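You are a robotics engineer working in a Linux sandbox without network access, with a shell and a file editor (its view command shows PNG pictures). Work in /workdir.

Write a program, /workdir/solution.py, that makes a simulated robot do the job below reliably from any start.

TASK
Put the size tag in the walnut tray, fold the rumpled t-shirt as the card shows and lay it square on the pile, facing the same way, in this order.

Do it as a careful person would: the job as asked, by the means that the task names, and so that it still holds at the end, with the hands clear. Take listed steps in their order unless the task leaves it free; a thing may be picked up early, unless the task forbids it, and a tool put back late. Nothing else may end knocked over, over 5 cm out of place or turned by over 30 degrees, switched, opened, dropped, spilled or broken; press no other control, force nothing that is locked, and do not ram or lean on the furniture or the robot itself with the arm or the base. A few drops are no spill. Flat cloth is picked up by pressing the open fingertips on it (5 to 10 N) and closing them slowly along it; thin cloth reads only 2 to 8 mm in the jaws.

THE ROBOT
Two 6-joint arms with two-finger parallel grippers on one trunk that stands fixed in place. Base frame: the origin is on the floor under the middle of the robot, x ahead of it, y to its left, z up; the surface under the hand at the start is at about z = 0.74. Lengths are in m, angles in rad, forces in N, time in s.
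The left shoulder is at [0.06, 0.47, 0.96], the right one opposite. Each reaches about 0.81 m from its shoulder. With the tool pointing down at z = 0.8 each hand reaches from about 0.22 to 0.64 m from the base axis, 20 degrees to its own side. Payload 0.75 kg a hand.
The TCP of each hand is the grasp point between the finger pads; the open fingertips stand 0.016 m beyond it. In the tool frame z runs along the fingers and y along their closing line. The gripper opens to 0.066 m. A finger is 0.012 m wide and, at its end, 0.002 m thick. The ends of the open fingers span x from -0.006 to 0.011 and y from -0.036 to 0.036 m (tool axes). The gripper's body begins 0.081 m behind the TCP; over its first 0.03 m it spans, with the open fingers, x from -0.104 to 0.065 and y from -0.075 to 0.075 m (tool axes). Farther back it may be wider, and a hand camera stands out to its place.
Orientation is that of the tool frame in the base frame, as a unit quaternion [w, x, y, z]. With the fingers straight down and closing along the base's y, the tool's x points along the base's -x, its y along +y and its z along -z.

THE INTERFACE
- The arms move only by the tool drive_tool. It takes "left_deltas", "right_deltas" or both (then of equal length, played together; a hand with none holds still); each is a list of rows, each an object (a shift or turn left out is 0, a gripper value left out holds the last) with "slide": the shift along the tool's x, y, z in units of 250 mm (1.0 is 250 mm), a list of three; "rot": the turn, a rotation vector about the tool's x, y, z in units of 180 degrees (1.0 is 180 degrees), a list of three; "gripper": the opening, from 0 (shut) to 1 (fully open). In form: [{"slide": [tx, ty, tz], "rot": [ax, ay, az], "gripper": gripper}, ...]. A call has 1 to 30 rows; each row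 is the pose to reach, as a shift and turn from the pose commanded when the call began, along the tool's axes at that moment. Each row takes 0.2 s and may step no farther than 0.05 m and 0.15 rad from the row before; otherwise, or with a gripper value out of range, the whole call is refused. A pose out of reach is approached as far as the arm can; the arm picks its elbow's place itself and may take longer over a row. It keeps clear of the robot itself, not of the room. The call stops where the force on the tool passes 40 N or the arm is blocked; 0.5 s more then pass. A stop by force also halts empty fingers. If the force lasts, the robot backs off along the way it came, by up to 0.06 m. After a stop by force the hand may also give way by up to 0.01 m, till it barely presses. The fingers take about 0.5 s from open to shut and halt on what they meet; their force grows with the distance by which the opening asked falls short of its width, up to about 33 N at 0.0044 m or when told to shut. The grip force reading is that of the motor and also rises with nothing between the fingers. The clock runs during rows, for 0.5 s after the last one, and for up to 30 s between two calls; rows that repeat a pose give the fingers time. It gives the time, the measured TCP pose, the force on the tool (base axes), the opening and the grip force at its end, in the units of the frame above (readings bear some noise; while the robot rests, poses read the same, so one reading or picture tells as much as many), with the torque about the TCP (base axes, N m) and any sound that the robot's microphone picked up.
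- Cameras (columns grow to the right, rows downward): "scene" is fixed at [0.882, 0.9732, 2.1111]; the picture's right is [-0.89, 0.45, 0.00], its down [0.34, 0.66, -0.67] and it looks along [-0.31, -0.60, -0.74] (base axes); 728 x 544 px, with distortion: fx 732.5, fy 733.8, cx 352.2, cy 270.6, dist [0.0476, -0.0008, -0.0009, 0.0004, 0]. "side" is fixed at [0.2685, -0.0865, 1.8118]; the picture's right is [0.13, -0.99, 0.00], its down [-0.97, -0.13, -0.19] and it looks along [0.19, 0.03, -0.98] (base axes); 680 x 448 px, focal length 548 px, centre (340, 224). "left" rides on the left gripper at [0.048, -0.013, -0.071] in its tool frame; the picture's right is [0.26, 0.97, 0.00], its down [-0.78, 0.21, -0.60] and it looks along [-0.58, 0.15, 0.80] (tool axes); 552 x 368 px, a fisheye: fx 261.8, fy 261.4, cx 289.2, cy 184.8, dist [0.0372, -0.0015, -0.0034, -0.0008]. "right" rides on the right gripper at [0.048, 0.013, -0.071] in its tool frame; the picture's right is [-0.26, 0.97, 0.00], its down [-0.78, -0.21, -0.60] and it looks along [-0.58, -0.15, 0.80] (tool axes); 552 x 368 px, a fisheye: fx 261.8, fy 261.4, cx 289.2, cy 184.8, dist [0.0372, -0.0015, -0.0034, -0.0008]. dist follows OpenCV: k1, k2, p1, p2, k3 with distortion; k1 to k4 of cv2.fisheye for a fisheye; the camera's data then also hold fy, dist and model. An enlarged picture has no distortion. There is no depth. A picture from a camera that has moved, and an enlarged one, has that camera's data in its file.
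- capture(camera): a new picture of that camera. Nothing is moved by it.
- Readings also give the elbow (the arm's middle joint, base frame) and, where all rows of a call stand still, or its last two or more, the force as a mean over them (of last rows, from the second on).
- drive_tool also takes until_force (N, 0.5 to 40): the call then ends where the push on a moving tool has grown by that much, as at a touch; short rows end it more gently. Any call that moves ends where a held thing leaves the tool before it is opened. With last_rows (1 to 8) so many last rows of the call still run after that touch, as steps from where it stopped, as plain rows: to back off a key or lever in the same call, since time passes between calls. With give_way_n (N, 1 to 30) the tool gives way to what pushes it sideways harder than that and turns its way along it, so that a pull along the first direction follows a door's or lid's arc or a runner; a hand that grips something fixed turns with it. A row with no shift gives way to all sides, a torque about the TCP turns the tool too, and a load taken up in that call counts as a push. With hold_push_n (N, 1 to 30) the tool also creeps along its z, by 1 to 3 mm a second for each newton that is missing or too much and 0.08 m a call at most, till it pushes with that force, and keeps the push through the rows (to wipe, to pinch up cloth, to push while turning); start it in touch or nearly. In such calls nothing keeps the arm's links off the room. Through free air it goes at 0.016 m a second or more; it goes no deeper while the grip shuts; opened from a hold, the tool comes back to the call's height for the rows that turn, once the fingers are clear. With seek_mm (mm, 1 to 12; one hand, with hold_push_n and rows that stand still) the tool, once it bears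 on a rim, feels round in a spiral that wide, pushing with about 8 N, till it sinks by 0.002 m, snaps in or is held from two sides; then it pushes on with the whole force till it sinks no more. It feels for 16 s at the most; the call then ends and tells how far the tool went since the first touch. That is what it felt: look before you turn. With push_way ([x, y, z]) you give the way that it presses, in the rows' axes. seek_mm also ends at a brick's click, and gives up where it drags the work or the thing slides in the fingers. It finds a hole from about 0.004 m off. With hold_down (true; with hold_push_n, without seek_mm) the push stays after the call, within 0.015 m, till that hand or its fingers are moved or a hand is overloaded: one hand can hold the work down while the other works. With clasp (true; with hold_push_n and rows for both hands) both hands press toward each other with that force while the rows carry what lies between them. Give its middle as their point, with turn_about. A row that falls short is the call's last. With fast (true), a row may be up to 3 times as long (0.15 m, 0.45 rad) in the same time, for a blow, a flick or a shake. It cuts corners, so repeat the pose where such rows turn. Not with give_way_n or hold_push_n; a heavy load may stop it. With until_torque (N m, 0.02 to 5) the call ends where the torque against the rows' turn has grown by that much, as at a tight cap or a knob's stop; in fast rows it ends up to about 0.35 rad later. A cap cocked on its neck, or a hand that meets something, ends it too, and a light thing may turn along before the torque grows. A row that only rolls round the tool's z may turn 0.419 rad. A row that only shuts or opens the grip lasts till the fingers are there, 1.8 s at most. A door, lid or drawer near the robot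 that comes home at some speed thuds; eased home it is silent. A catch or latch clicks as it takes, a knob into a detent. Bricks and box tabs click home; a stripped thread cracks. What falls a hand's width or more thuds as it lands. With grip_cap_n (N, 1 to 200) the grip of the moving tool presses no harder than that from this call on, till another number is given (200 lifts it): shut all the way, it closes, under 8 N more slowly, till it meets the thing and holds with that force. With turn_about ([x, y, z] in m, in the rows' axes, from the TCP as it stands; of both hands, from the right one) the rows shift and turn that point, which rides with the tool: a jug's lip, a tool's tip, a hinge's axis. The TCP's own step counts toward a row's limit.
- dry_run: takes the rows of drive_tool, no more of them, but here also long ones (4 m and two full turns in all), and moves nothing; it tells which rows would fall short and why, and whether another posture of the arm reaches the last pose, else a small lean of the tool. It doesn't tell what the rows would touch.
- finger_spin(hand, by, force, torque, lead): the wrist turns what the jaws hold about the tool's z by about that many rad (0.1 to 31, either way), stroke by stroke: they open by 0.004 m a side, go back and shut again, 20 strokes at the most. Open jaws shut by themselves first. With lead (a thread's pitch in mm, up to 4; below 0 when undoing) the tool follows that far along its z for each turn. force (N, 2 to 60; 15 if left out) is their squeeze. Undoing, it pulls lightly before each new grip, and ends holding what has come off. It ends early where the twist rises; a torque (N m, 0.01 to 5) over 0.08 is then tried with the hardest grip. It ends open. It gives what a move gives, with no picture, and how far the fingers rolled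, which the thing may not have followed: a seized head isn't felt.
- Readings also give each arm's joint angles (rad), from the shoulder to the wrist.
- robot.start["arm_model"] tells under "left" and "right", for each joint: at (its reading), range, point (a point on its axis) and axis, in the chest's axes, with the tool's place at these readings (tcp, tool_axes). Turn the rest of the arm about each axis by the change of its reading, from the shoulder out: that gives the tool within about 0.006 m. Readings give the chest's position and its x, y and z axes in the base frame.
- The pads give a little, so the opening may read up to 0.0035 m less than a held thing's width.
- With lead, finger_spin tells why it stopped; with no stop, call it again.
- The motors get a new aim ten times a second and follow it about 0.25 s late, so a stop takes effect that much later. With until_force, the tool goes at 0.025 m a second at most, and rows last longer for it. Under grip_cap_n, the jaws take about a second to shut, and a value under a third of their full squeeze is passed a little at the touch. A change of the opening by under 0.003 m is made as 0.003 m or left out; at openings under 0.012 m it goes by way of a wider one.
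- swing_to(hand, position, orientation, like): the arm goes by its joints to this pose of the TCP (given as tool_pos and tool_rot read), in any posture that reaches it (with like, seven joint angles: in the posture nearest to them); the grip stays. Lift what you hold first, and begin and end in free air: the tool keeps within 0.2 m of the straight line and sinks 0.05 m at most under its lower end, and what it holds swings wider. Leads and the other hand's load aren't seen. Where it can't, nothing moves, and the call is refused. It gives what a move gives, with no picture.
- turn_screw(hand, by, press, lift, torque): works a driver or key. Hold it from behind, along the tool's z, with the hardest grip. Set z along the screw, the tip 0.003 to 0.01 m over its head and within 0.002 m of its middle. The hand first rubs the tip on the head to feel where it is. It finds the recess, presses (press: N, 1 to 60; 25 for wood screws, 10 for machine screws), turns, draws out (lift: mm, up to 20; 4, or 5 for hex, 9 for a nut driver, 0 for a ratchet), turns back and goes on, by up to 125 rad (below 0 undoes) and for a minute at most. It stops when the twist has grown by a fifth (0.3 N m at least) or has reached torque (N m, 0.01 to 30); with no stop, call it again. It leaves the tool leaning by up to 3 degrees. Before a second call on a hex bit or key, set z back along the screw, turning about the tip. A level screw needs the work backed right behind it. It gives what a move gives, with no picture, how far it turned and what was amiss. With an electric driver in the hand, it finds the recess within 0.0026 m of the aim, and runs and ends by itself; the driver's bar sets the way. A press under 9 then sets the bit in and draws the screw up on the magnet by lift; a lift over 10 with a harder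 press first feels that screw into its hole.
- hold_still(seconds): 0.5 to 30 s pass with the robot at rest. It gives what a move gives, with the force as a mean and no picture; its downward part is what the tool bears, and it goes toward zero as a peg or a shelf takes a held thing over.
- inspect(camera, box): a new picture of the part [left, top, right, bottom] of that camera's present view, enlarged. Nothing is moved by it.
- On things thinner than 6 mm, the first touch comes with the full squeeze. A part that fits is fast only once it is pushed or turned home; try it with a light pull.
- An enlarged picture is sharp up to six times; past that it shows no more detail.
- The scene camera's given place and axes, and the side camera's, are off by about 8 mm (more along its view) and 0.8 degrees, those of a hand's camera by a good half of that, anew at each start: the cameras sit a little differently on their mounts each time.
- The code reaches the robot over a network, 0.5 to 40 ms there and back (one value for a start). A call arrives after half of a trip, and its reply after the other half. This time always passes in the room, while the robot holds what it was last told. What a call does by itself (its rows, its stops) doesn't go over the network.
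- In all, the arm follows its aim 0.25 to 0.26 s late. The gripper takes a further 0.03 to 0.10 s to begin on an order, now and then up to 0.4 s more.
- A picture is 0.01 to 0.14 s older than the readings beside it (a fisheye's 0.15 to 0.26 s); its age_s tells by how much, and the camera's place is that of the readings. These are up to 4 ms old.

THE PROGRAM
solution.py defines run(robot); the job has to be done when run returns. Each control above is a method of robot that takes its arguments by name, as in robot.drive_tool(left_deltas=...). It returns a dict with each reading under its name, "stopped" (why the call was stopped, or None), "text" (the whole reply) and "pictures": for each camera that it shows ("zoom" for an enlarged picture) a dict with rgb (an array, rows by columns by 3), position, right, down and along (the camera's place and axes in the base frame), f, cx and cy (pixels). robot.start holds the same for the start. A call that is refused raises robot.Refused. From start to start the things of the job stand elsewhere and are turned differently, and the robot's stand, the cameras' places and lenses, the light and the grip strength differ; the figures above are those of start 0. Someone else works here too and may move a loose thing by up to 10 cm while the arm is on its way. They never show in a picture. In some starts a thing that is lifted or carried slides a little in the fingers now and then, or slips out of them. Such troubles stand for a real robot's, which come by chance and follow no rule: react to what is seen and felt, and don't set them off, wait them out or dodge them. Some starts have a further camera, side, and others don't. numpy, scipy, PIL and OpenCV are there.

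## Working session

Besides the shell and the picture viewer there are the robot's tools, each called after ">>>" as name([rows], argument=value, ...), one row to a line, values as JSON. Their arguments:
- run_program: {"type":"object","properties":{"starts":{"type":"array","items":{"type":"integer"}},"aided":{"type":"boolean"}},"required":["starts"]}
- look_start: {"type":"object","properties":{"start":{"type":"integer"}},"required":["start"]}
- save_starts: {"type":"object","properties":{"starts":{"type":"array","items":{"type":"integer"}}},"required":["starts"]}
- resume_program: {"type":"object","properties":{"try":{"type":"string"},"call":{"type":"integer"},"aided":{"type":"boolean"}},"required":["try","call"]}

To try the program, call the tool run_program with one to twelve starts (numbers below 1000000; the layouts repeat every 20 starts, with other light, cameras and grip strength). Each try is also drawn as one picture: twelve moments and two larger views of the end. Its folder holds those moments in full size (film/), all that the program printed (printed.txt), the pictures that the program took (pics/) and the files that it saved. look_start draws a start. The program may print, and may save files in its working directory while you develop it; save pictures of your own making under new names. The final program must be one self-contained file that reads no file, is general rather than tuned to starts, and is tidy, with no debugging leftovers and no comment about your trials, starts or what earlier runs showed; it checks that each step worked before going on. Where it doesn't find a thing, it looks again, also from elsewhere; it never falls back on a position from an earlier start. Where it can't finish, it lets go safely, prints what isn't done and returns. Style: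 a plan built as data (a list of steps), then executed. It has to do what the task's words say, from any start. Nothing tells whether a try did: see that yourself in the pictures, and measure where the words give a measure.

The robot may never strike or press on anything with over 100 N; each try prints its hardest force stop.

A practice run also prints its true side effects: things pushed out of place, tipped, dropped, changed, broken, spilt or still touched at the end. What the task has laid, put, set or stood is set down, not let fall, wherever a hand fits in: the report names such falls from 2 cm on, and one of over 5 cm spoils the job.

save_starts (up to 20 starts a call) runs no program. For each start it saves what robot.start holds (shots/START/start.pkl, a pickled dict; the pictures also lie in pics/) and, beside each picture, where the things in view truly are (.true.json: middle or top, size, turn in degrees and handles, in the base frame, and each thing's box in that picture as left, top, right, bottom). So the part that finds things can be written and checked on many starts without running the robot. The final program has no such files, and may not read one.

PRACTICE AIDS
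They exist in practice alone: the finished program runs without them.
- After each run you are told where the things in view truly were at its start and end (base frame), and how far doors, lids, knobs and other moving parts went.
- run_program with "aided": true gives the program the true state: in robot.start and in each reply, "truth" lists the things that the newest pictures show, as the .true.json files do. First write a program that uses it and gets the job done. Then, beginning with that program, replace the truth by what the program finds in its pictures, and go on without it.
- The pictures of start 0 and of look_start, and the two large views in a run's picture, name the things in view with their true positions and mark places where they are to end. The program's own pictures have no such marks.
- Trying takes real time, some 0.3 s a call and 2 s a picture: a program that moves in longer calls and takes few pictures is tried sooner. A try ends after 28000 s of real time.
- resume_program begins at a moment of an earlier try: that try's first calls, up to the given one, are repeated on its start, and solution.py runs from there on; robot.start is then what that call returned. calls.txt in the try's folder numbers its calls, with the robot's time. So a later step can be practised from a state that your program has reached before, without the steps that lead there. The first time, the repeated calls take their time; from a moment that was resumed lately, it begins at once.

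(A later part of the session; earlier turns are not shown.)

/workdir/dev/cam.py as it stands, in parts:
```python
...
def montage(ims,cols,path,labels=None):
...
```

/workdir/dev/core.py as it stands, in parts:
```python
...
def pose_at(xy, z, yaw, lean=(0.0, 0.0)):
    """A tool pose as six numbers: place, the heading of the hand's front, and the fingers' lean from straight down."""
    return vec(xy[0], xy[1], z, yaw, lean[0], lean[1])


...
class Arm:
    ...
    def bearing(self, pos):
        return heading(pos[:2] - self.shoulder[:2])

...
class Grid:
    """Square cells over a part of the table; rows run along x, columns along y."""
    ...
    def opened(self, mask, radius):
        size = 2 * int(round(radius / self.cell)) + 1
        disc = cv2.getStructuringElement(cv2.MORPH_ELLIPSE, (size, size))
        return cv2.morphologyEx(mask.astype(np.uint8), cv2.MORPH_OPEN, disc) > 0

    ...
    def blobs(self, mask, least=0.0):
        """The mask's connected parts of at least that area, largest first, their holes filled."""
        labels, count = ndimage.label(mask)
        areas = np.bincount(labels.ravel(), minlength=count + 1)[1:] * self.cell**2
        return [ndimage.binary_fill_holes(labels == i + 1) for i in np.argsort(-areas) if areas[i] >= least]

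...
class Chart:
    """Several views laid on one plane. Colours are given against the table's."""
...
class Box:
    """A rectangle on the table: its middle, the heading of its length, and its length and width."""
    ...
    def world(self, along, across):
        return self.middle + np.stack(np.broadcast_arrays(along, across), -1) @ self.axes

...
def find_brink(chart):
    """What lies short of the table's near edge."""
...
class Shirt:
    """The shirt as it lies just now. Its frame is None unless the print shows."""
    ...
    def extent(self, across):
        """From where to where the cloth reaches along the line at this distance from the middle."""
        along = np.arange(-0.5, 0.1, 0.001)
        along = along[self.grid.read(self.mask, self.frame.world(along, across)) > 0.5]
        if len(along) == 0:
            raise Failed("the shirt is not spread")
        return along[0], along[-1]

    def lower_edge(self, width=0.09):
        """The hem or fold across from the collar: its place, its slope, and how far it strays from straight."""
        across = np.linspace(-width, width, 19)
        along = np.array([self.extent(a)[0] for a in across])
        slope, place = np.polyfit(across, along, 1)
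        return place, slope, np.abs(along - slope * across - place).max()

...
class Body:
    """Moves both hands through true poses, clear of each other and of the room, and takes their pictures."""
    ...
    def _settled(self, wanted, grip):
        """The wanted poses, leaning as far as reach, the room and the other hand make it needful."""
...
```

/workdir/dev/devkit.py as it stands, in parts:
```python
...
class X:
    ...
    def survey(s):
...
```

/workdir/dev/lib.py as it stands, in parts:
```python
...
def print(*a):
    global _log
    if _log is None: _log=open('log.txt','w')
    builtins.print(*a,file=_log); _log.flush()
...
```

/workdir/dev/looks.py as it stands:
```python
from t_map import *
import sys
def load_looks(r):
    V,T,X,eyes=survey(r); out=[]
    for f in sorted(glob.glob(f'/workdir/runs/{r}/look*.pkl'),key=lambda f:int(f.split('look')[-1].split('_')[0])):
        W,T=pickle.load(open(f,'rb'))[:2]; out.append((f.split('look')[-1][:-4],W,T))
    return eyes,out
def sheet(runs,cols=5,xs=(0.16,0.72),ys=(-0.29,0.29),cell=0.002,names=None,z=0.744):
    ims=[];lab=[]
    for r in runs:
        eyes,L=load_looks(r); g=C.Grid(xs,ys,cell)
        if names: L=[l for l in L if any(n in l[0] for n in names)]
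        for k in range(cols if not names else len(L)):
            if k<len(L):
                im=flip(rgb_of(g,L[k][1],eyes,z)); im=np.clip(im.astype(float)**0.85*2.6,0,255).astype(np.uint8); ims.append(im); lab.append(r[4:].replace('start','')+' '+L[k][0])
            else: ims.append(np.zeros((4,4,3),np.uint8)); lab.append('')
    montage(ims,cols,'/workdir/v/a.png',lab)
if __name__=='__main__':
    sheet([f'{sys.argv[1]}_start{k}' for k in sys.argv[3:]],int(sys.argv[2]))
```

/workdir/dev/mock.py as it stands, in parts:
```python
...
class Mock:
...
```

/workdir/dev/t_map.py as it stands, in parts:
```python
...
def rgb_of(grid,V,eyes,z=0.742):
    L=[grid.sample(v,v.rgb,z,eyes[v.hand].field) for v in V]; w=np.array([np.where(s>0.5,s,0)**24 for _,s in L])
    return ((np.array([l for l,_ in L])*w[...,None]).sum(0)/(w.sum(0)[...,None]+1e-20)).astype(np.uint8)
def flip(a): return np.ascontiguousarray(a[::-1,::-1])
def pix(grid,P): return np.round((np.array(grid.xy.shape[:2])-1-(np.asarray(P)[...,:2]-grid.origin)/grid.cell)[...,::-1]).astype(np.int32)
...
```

View /workdir/v/a.png

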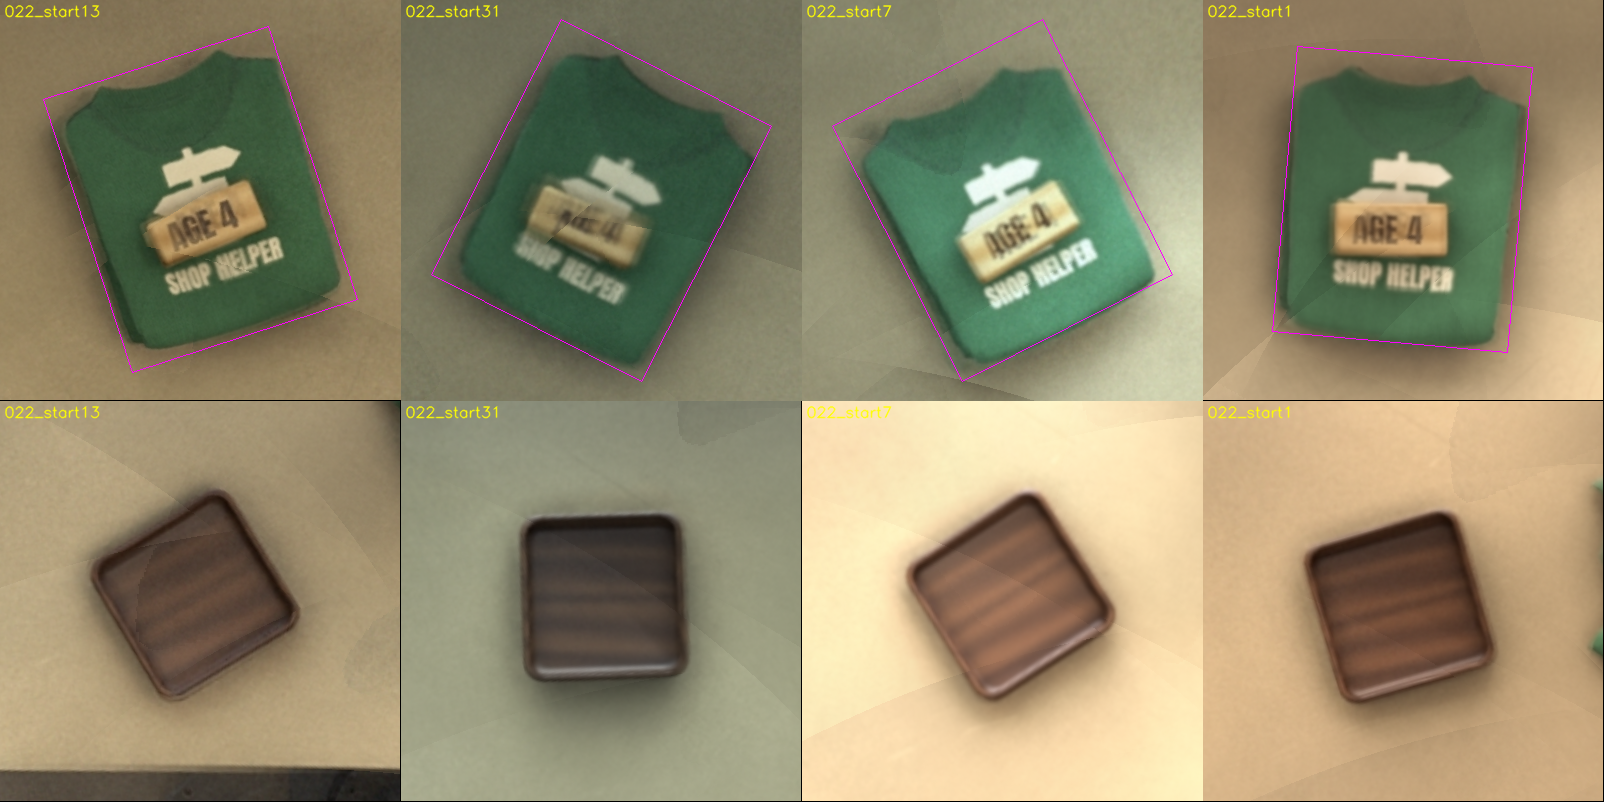

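View /workdir/v/b.png

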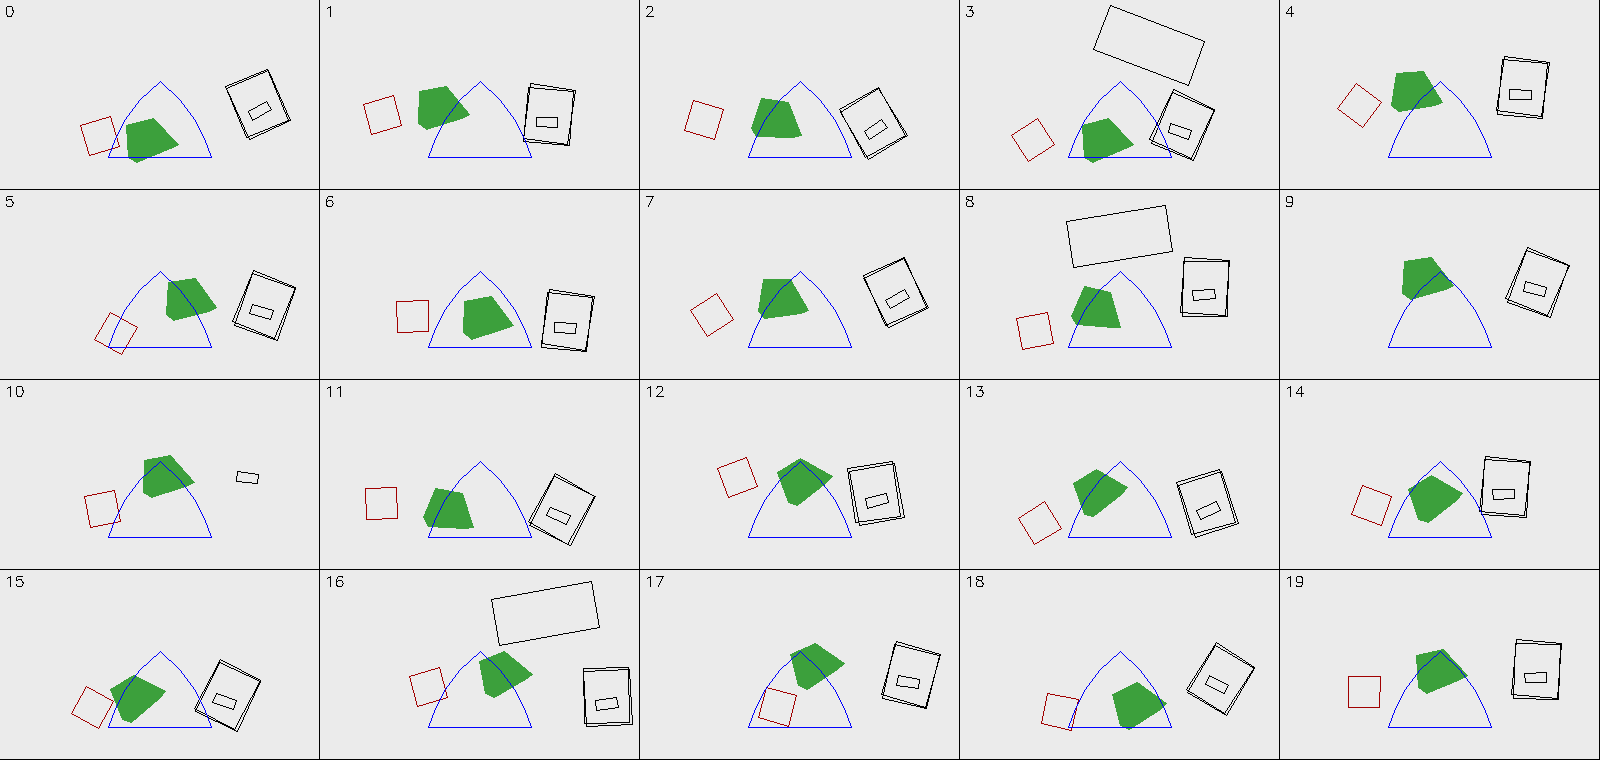

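```bash
cd /workdir/dev; cat > t_b.py <<'E'
from looks import *
ims=[]
for r in ('019_start19','018_start19','022_start9'):
    V,T,X,eyes=survey(r); g=C.Grid((0.12,0.95),(-0.72,0.6),0.003); ch=C.Chart(g,V,eyes,0.742); B=C.find_brink(ch); print(r,B.world(1,0),B.angle)
    im=flip(rgb_of(g,V,eyes)); cv2.polylines(im,[pix(g,B.world(1,np.array([-0.5,0.5])))],False,(255,0,255)); ims+=[im,flip(np.clip(128+np.dstack([ch.green*250,ch.green*250,ch.blue*600]),0,255).astype(np.uint8)),flip(np.clip(200+ch.light*120,0,255).astype(np.uint8))]
montage(ims,3,'/workdir/v/a.png')
for k in (13,33,53,11,31,8,28,7,27,1):
    eyes,L=load_looks(f'022_start{k}')
    for name,W,T in L:
        if 'half' in name or 'side' in name:
            g=C.Grid((0.14,0.82),(-0.3,0.4)); ch=C.Chart(g,W,eyes,0.747); m=[b for b in g.blobs(g.opened(ch.cloth,0.002)) if abs(g.xy[b].mean(0)[1])<0.2][0]; S=C.Shirt(ch,m)
            def top(w):
                try: return round(1000*S.extent(w)[1])
                except C.Failed: return None
            print(k,name,round(S.lower_edge(0.07)[0],3),[top(w) for w in (-0.14,-0.12,-0.1,-0.08,0,0.08,0.1,0.12,0.14)])
E
python3 t_b.py
```

```text
019_start19 [0.25 0.  ] 0.10058258439219474
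018_start19 [0.24 0.  ] 0.08367345209091534
022_start9 [0.29 0.  ] -0.0026689808041676015
13 3_half -0.209 [-23, -11, 0, 8, 17, -3, -12, -22, -32]
13 4_side -0.222 [None, None, -65, 6, 21, 0, -11, -22, -28]
33 2_half -0.214 [-32, -21, -9, -2, 4, -3, -13, -21, -33]
33 3_side -0.225 [None, None, -21, -4, 9, -2, -9, -16, -27]
53 3_half -0.217 [-30, -16, -5, 3, 8, -14, -26, -37, -42]
53 4_side -0.233 [None, None, None, -23, 12, -7, -15, -24, -31]
11 3_half -0.209 [-27, -4, 4, 6, 2, -7, -9, -10, -12]
11 4_side -0.209 [None, None, -25, -3, 2, -6, -6, -8, -7]
31 2_half -0.206 [-21, -5, 0, 3, 14, 0, -5, -5, -6]
31 3_side -0.209 [None, None, -23, 2, 22, 21, 20, 18, 17]
8 3_half -0.205 [-25, -13, -6, 1, 10, -2, -1, -2, -8]
8 4_side -0.215 [None, None, -16, -5, 20, 8, 6, 7, -13]
28 2_half -0.205 [10, 8, 2, 2, 11, 6, 2, 3, 1]
28 3_side -0.203 [None, None, None, 15, 13, 4, 4, 0, -3]
7 3_half -0.214 [-36, -25, -17, -9, -6, -14, -14, -15, -17]
7 4_side -0.232 [None, None, -117, -10, -6, -14, -23, -30, -41]
27 2_half -0.207 [-34, -6, 7, 12, 13, 4, 0, -7, -16]
27 3_side -0.204 [None, None, -3, 12, 19, 13, 9, 5, 2]
1 3_half -0.202 [-29, -2, -7, 0, -3, -15, -26, -29, -41]
1 4_side -0.203 [None, None, -17, -10, 10, 10, 9, 7, 6]
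```

```bash
cd /workdir/dev; cat > t_z.py <<'E'
import numpy as np, core as C
from mock import Mock
b=C.Body(Mock('022_start13'))
course=[(0.15,0.36),(0.075,0.255),(-0.01,0.171),(0.08,0.116),(0.165,0.028),(0.185,0.03)]
for th in (-0.5,-0.25,0,0.2,0.4):
    print('theta',th)
    for x in (0.38,0.41,0.44,0.47,0.50):
        row=[]
        for y in (-0.22,-0.19,-0.16,-0.13,-0.10,-0.07):
            B=C.Box((x,y),th,(0,0)); worst=0; last=0
            for a,u in course:
                w={'right':C.pose_at(B.world(0.066,a-0.105),0.782+u,th),'left':C.pose_at(B.world(-0.094,a-0.105),0.782+u,th-0.0)}
                w['left'][3]=b.arms['left'].bearing(B.middle)+np.clip(th-b.arms['left'].bearing(B.middle),-2.3,2.3)
                try: p=b._settled(w,0); last=max(np.linalg.norm(q[4:]) for q in p.values())
                except C.Failed: last=9
                worst=max(worst,last)
            row.append('%.2f/%.2f'%(worst,last))
        print('  x',x,*row)
E
python3 t_z.py; grep -h "^poses" ../runs/022_start11/log.txt | tail -3 | cut -c1-220
```

```text
theta -0.5
  x 0.38 1.09/0.22 0.89/0.12 0.72/0.12 0.57/0.12 0.42/0.12 0.51/0.13
  x 0.41 1.16/0.30 0.93/0.17 0.76/0.12 0.61/0.12 0.51/0.18 0.59/0.19
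  x 0.44 1.28/0.38 1.01/0.25 0.82/0.16 0.67/0.18 0.59/0.19 0.68/0.26
  x 0.47 9.00/0.46 1.08/0.32 0.89/0.22 0.72/0.25 0.68/0.33 0.76/0.41
  x 0.5 9.00/0.55 1.18/0.42 0.97/0.30 0.78/0.32 0.78/0.42 0.87/0.51
theta -0.25
  x 0.38 9.00/0.23 1.16/0.18 0.93/0.12 0.76/0.12 0.61/0.15 0.55/0.18
  x 0.41 9.00/0.30 1.24/0.17 0.99/0.12 0.82/0.12 0.65/0.18 0.64/0.22
  x 0.44 9.00/0.38 9.00/0.23 1.06/0.18 0.87/0.18 0.70/0.28 0.72/0.33
  x 0.47 9.00/0.43 9.00/0.30 1.16/0.19 0.94/0.28 0.78/0.33 0.81/0.46
  x 0.5 9.00/0.52 9.00/0.38 1.35/0.27 1.02/0.34 0.86/0.46 0.92/0.56
theta 0
  x 0.38 9.00/0.30 9.00/0.17 1.20/0.12 0.97/0.12 0.78/0.18 0.63/0.18
  x 0.41 9.00/0.35 9.00/0.22 1.40/0.18 1.03/0.18 0.84/0.18 0.68/0.25
  x 0.44 9.00/0.40 9.00/0.27 9.00/0.19 1.12/0.18 0.91/0.25 0.76/0.35
  x 0.47 9.00/0.48 9.00/0.35 9.00/0.22 1.24/0.25 0.99/0.35 0.85/0.46
  x 0.5 9.00/0.57 9.00/0.42 9.00/0.30 9.00/0.35 1.10/0.42 0.93/0.57
theta 0.2
  x 0.38 9.00/0.36 9.00/0.25 9.00/0.12 1.14/0.12 0.93/0.18 0.76/0.18
  x 0.41 9.00/0.42 9.00/0.29 9.00/0.20 1.25/0.18 0.99/0.18 0.82/0.21
  x 0.44 9.00/0.48 9.00/0.34 9.00/0.26 9.00/0.18 1.10/0.21 0.89/0.34
  x 0.47 9.00/0.54 9.00/0.40 9.00/0.28 9.00/0.22 1.21/0.34 0.99/0.42
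  x 0.5 9.00/0.62 9.00/0.48 9.00/0.34 9.00/0.33 9.00/0.43 1.10/0.54
theta 0.4
  x 0.38 9.00/0.49 9.00/0.34 9.00/0.25 9.00/0.18 1.07/0.18 0.89/0.20
  x 0.41 9.00/0.51 9.00/0.36 9.00/0.24 9.00/0.17 1.18/0.18 0.97/0.19
  x 0.44 9.00/0.57 9.00/0.43 9.00/0.28 9.00/0.19 1.42/0.19 1.05/0.33
  x 0.47 9.00/0.65 9.00/0.48 9.00/0.36 9.00/0.27 9.00/0.31 1.18/0.39
  x 0.5 9.00/0.75 9.00/0.57 9.00/0.43 9.00/0.33 9.00/0.38 9.00/0.51
poses {'left': array([ 0.4671,  0.1433,  0.756 , -0.0763,  0.    , -0.    ]), 'right': array([0.3064, 0.1471, 0.7562, 0.4812, 0.6028, 0.3147])}
poses {'left': array([ 0.4429,  0.1834,  0.7564, -1.5446,  0.0021, -0.08  ]), 'right': array([ 0.4466,  0.0207,  0.757 , -1.4916, -0.0221,  0.2791])}
poses {'left': array([0.2972, 0.088 , 0.7569, 0.2013, 0.5095, 0.104 ]), 'right': array([0.4564, 0.1071, 0.756 , 0.7659, 0.5189, 0.4991])}
```

View /workdir/v/a.png

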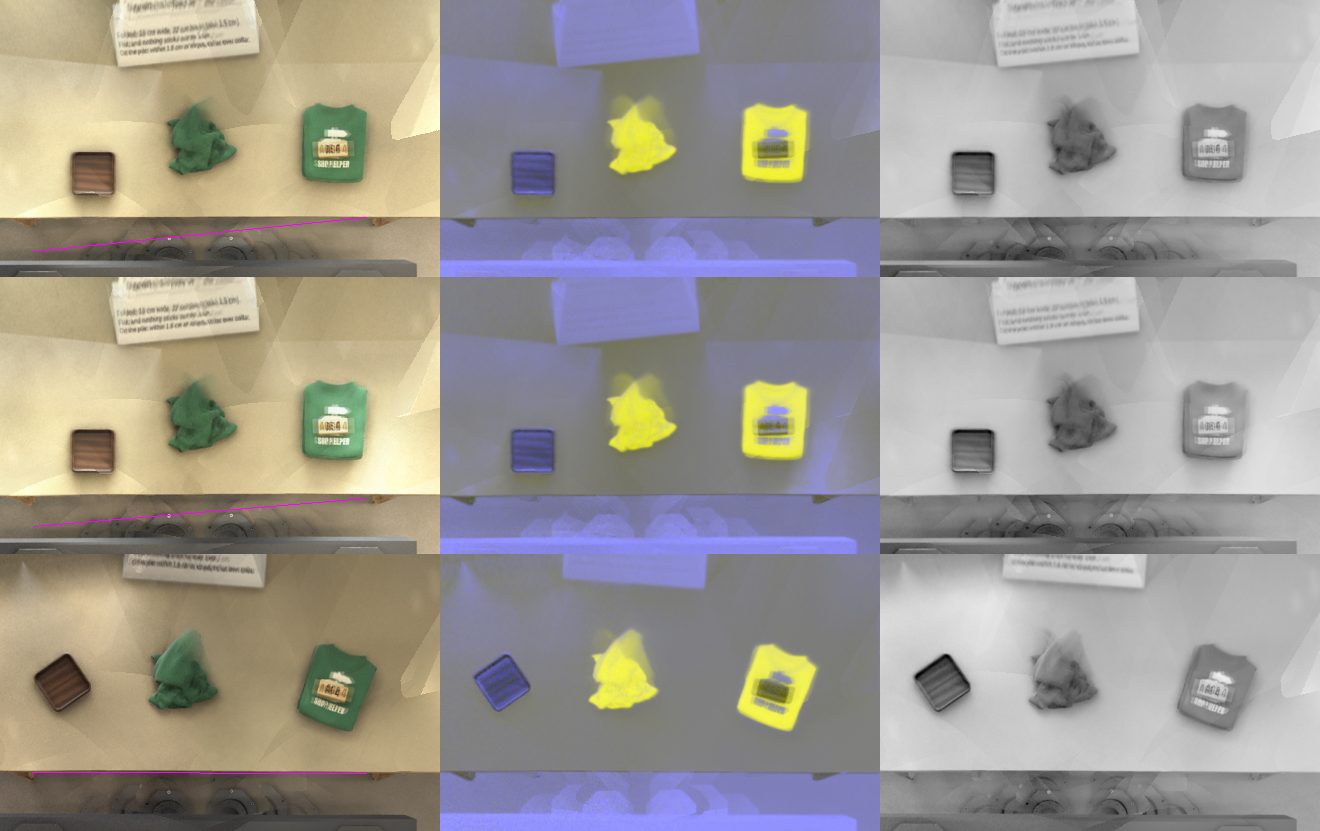

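```bash
cd /workdir/dev; wc -l parts/*.py devkit.py exp022.py build.py mock.py; cat build.py; cat parts/10_geometry.py parts/20_views.py
```

```text
  151 parts/10_geometry.py
  100 parts/20_views.py
   88 parts/30_map.py
  135 parts/35_find.py
   86 parts/36_shirt.py
  141 parts/40_body.py
  118 parts/50_cloth.py
  183 devkit.py
   49 exp022.py
    3 build.py
   57 mock.py
 1111 total
import glob
src=''.join(open(f).read() for f in sorted(glob.glob('/workdir/dev/parts/*.py')))
open('/workdir/dev/core.py','w').write(src.rstrip('\n')+'\n')
"""Puts the size tag in the tray, folds the t-shirt as the card shows and lays it on the pile.

The arms first calibrate themselves from their hand cameras. Every later step looks at the table
from above, acts on what it sees and checks the result.
"""
from itertools import combinations

import cv2
import numpy as np
from scipy import ndimage
from scipy.optimize import least_squares, minimize
from scipy.spatial.transform import Rotation

HANDS = ("left", "right")
SIGN = {"left": 1, "right": -1}
TABLE = 0.74
TAG_SIZE = (0.09, 0.04, 0.018)
UP = np.array([0.0, 0.0, 1.0])


class Failed(Exception):
    """A step can't be finished."""


# ---------------------------------------------------------------- geometry


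def vec(*values):
    return np.array(values, float)


def unit(v):
    return np.asarray(v, float) / (np.linalg.norm(v, axis=-1, keepdims=True) + 1e-12)


def at(xy, z):
    return vec(xy[0], xy[1], z)


def heading(v):
    return float(np.arctan2(v[1], v[0]))


def way(angle):
    return vec(np.cos(angle), np.sin(angle))


def wrap(angle, period=2 * np.pi):
    return (angle + period / 2) % period - period / 2


def turn(rotvec):
    """The rotation matrix of a rotation vector, or one for each row."""
    rotvec = np.asarray(rotvec, float)
    return cv2.Rodrigues(rotvec)[0] if rotvec.ndim == 1 else Rotation.from_rotvec(rotvec).as_matrix()


def rotvec_of(rot):
    return Rotation.from_matrix(rot).as_rotvec()


def from_quaternion(q):
    return Rotation.from_quat(np.roll(q, -1)).as_matrix()


def pose_at(xy, z, yaw, lean=(0.0, 0.0)):
    """A tool pose as six numbers: place, the heading of the hand's front, and the fingers' lean from straight down."""
    return vec(xy[0], xy[1], z, yaw, lean[0], lean[1])


def frame_of(pose):
    lean = turn(pose[..., [5, 4, 3]] * [1, -1, 0])
    return pose[..., :3], lean @ turn(pose[..., 3:4] * UP) @ np.diag([-1.0, 1.0, -1.0])


def pose_of(pos, rot):
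    lean = unit(rot[:2, 2]) * np.arccos(np.clip(-rot[2, 2], -1, 1))
    return pose_at(pos, pos[2], heading(-turn([-lean[1], lean[0], 0]) @ rot[:, 0]), lean)


def shifted(pose, by):
    return pose + np.r_[by, np.zeros(6 - len(by))]


def raised(pose, z):
    return np.r_[pose[:2], z, pose[3:]]


def hand_balls(poses, grip):
    """Balls that cover a hand but for its fingertips: their middles at each pose, and their radii."""
    half = 0.033 * grip
    balls = [(0, k * (half + 0.006), -0.035, 0.018) for k in (1, -1)]
    balls += [(0, k * max(half + 0.017, 0.03), -0.082, 0.026) for k in (1, -1)] + [(0, k * 0.06, -0.096, 0.021) for k in (1, -1)]
    balls += [(0, 0, -0.08, 0.033), (0, 0, -0.125, 0.04), (0, 0, -0.2, 0.042), (0.048, 0, -0.078, 0.02), (-0.083, 0, -0.107, 0.032)]
    pos, rot = frame_of(poses)
    return pos[..., None, :] + np.array(balls)[:, :3] @ np.swapaxes(rot, -1, -2), np.array(balls)[:, 3]


def hands_gap(left, right, grip):
    (a, radii), (b, _) = hand_balls(left, grip), hand_balls(right, grip)
    return (np.linalg.norm(a[..., :, None, :] - b[..., None, :, :], axis=-1) - radii - radii[:, None]).min((-1, -2))


class Arm:
    """One arm's kinematics, with the errors of its joint readings and of its camera's mount."""

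    UPPER, FORE, HAND = 0.30594, 0.3, 0.2

    def __init__(self, hand):
        self.shoulder = vec(0.06, 0.47 * SIGN[hand], 0.96)
        self.errors = np.zeros(12)

    def bearing(self, pos):
        return heading(pos[:2] - self.shoulder[:2])

    def forward(self, q):
        waist = turn(UP * q[0])
        upper = waist @ turn([0, q[1], 0])
        fore = upper @ turn([0, q[2], 0])
        rot = fore @ turn(UP * q[3]) @ turn([0, q[4], 0]) @ turn(UP * q[5])
        return self.shoulder + self.UPPER * upper[:, 2] + self.FORE * fore[:, 2] + self.HAND * rot[:, 2], rot

    def inverse(self, pos, rot):
        x, y, z = (pos - self.HAND * rot[..., 2] - self.shoulder).T
        span = np.minimum(np.sqrt(x * x + y * y + z * z), self.UPPER + self.FORE - 1e-6)
        inner = np.arccos((span**2 + self.UPPER**2 - self.FORE**2) / (2 * span * self.UPPER))
        bend = np.arccos((span**2 - self.UPPER**2 - self.FORE**2) / (2 * self.UPPER * self.FORE))
        waist, upper = np.arctan2(y, x), np.arctan2(np.hypot(x, y), z) - inner
        m = (turn(np.multiply.outer(-upper - bend, (0, 1, 0))) @ turn(np.multiply.outer(-waist, UP)) @ rot).T
        pitch = np.arccos(np.clip(m[2, 2], -1, 1))
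        return np.array([waist, upper, bend, np.arctan2(m[2, 1], m[2, 0]), pitch, np.arctan2(m[1, 2], -m[0, 2])]).T

    def true_pose(self, pos, rot):
        pose = pose_of(*self.forward(self.inverse(pos, rot) + self.errors[:6]))
        pose[3] = self.bearing(pose) + wrap(pose[3] - self.bearing(pose))
        return pose

    def frame_to_ask(self, pose):
        return self.forward(self.inverse(*frame_of(pose)) - self.errors[:6])

    def reaches(self, poses):
        q = (self.inverse(*frame_of(poses)) - self.errors[:6]).T
        return (q[1] < 1.375) & (q[2] > 0.34) & (abs(q[3]) < 2.0) & (0.25 < q[4]) & (q[4] < 2.12) & (abs(q[5]) < 2.9)

    def camera(self, view, errors=None):
        """The true place and axes (as rows) of the hand camera that took a view."""
        errors = self.errors if errors is None else errors
        pos, rot = self.forward(view.joints + errors[:6])
        return pos + rot @ (view.mount_place + errors[9:]), view.mount_axes @ (rot @ turn(errors[6:9])).T


# ---------------------------------------------------------------- pictures


class View:
    """A picture from a hand's fisheye camera, with the arm's posture at that moment."""

    def __init__(self, hand, arm, picture, pos, rot):
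        self.hand, self.arm, self.rgb = hand, arm, picture["rgb"]
        self.focal = vec(picture["f"], picture.get("fy", picture["f"]))
        self.centre = vec(picture["cx"], picture["cy"])
        self.lens = np.r_[np.asarray(picture["dist"], float)[3::-1], 1.0]
        self.joints = arm.inverse(pos, rot)
        self.mount_place = rot.T @ (np.asarray(picture["position"]) - pos)
        self.mount_axes = unit(np.array([picture["right"], picture["down"], picture["along"]])) @ rot

    def rays(self, pixels):
        """Directions in the camera's own axes."""
        spread = (np.reshape(pixels, (-1, 2)) - self.centre) / self.focal
        angle = bent = np.linalg.norm(spread, axis=1)
        for _ in range(8):
            angle = bent / np.polyval(self.lens, angle**2)
        return np.c_[unit(spread) * np.sin(angle)[:, None], np.cos(angle)]

    def pixels(self, points):
        place, axes = self.arm.camera(self)
        local = (points - place) @ axes.T
        angle = np.minimum(np.arctan2(np.linalg.norm(local[..., :2], axis=-1), local[..., 2]), 1.5)
        return unit(local[..., :2]) * (angle * np.polyval(self.lens, angle**2))[..., None] * self.focal + self.centre


def clear_field(views):
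    """The part of a hand camera's picture that is free: bounded by the edges that stay put as the hand moves."""
    slopes = []
    for view in views:
        light = np.log(cv2.GaussianBlur(view.rgb.astype(np.float32), (0, 0), 1.2) + 8)
        slopes.append(np.sqrt(sum((slope**2).sum(2) for slope in np.gradient(light, axis=(0, 1)))))
    labels, _ = ndimage.label(np.percentile(slopes, 30, axis=0) > 0.035)
    outlines = (labels > 0) & (np.bincount(labels.ravel())[labels] > 250)
    room = ndimage.distance_transform_edt(~outlines)
    labels, _ = ndimage.label(room > 14)
    widest = labels == np.argmax(np.bincount(labels.ravel())[1:]) + 1
    return ndimage.distance_transform_edt(~widest) < 11


def matched_rays(views, fields):
    """Pairs of sight lines to the same spot: the two views' numbers and the two rays."""
    sift, found = cv2.SIFT_create(1200, contrastThreshold=0.015), []
    for view in views:
        grey = (255 * (cv2.cvtColor(view.rgb, cv2.COLOR_RGB2GRAY) / 255.0) ** 0.6).astype(np.uint8)
        spots, looks = sift.detectAndCompute(grey, fields[view.hand].astype(np.uint8))
        found.append((view.rays([s.pt for s in spots]), unit(np.sqrt(looks))) if len(spots) > 2 else None)
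    pairs = []
    for a, b in combinations([i for i, f in enumerate(found) if f], 2):
        if np.linalg.norm(views[a].arm.camera(views[a])[0] - views[b].arm.camera(views[b])[0]) < 0.04:
            continue
        gaps = np.sqrt(np.maximum(2 - 2 * found[a][1] @ found[b][1].T, 0))
        best, two = gaps.argmin(1), np.partition(gaps, 1, axis=1)
        good = (two[:, 0] < 0.78 * two[:, 1]) & (gaps.argmin(0)[best] == np.arange(len(best)))
        pairs.append(np.c_[np.tile([a, b], (good.sum(), 1)), found[a][0][good], found[b][0][best[good]]])
    pairs = np.vstack(pairs)
    return pairs[:, 0].astype(int), pairs[:, 1].astype(int), pairs[:, 2:5], pairs[:, 5:]


def calibrate(views, fields):
    """Sets the arms' errors so that matched sight lines meet; gives the spots where they do."""
    a, b, ray_a, ray_b = matched_rays(views, fields)
    spread = np.repeat([0.02, 0.008, 0.008, 0.05, 0.02, 0.04, 0.008, 0.0035], [1, 1, 1, 1, 1, 1, 3, 3])
    arm = Arm("left")
    usual = arm.inverse(*frame_of(pose_at((0.45, 0.2), TABLE, -0.6)))  # here the readings' height can be trusted

    def lines(x):
        errors = dict(zip(HANDS, x.reshape(2, 12) * spread))
        places, axes = map(np.array, zip(*(v.arm.camera(v, errors[v.hand]) for v in views)))
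        return places[a], np.einsum("ni,nij->nj", ray_a, axes[a]), places[b], np.einsum("ni,nij->nj", ray_b, axes[b])

    def miss(x):
        from_a, along_a, from_b, along_b = lines(x)
        base = unit(from_b - from_a)
        across_a, across_b = np.cross(base, along_a), np.cross(base, along_b)
        return (across_a * along_b).sum(1) / np.sqrt((across_a**2 + across_b**2).sum(1) + 1e-4)

    def residuals(x, scale):
        m = miss(x) / scale
        heights = [arm.forward(usual + e[:6])[0][2] - TABLE for e in x.reshape(2, 12) * spread]
        return np.r_[0.5 * np.sign(m) * np.sqrt(np.log1p(m * m)), x, np.divide(heights, 0.0003)]

    x = np.zeros(24)
    for gate, scale in ((0.12, 0.02), (0.04, 0.006), (0.012, 0.002)):
        keep = np.abs(miss(x)) < gate
        a, b, ray_a, ray_b = a[keep], b[keep], ray_a[keep], ray_b[keep]
        x = least_squares(residuals, x, args=(scale,), max_nfev=15, ftol=1e-4).x
    for view in views:
        view.arm.errors = x.reshape(2, 12)[HANDS.index(view.hand)] * spread
    from_a, along_a, from_b, along_b = lines(x)
    normal = np.cross(along_a, along_b)
    depth = (np.cross(from_b - from_a, along_b) * normal).sum(1) / ((normal**2).sum(1) + 1e-9)
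    good = (np.abs(miss(x)) < 0.003) & (np.linalg.norm(normal, axis=1) > 0.2) & (depth > 0.05)
    return (from_a + depth[:, None] * along_a)[good]
```

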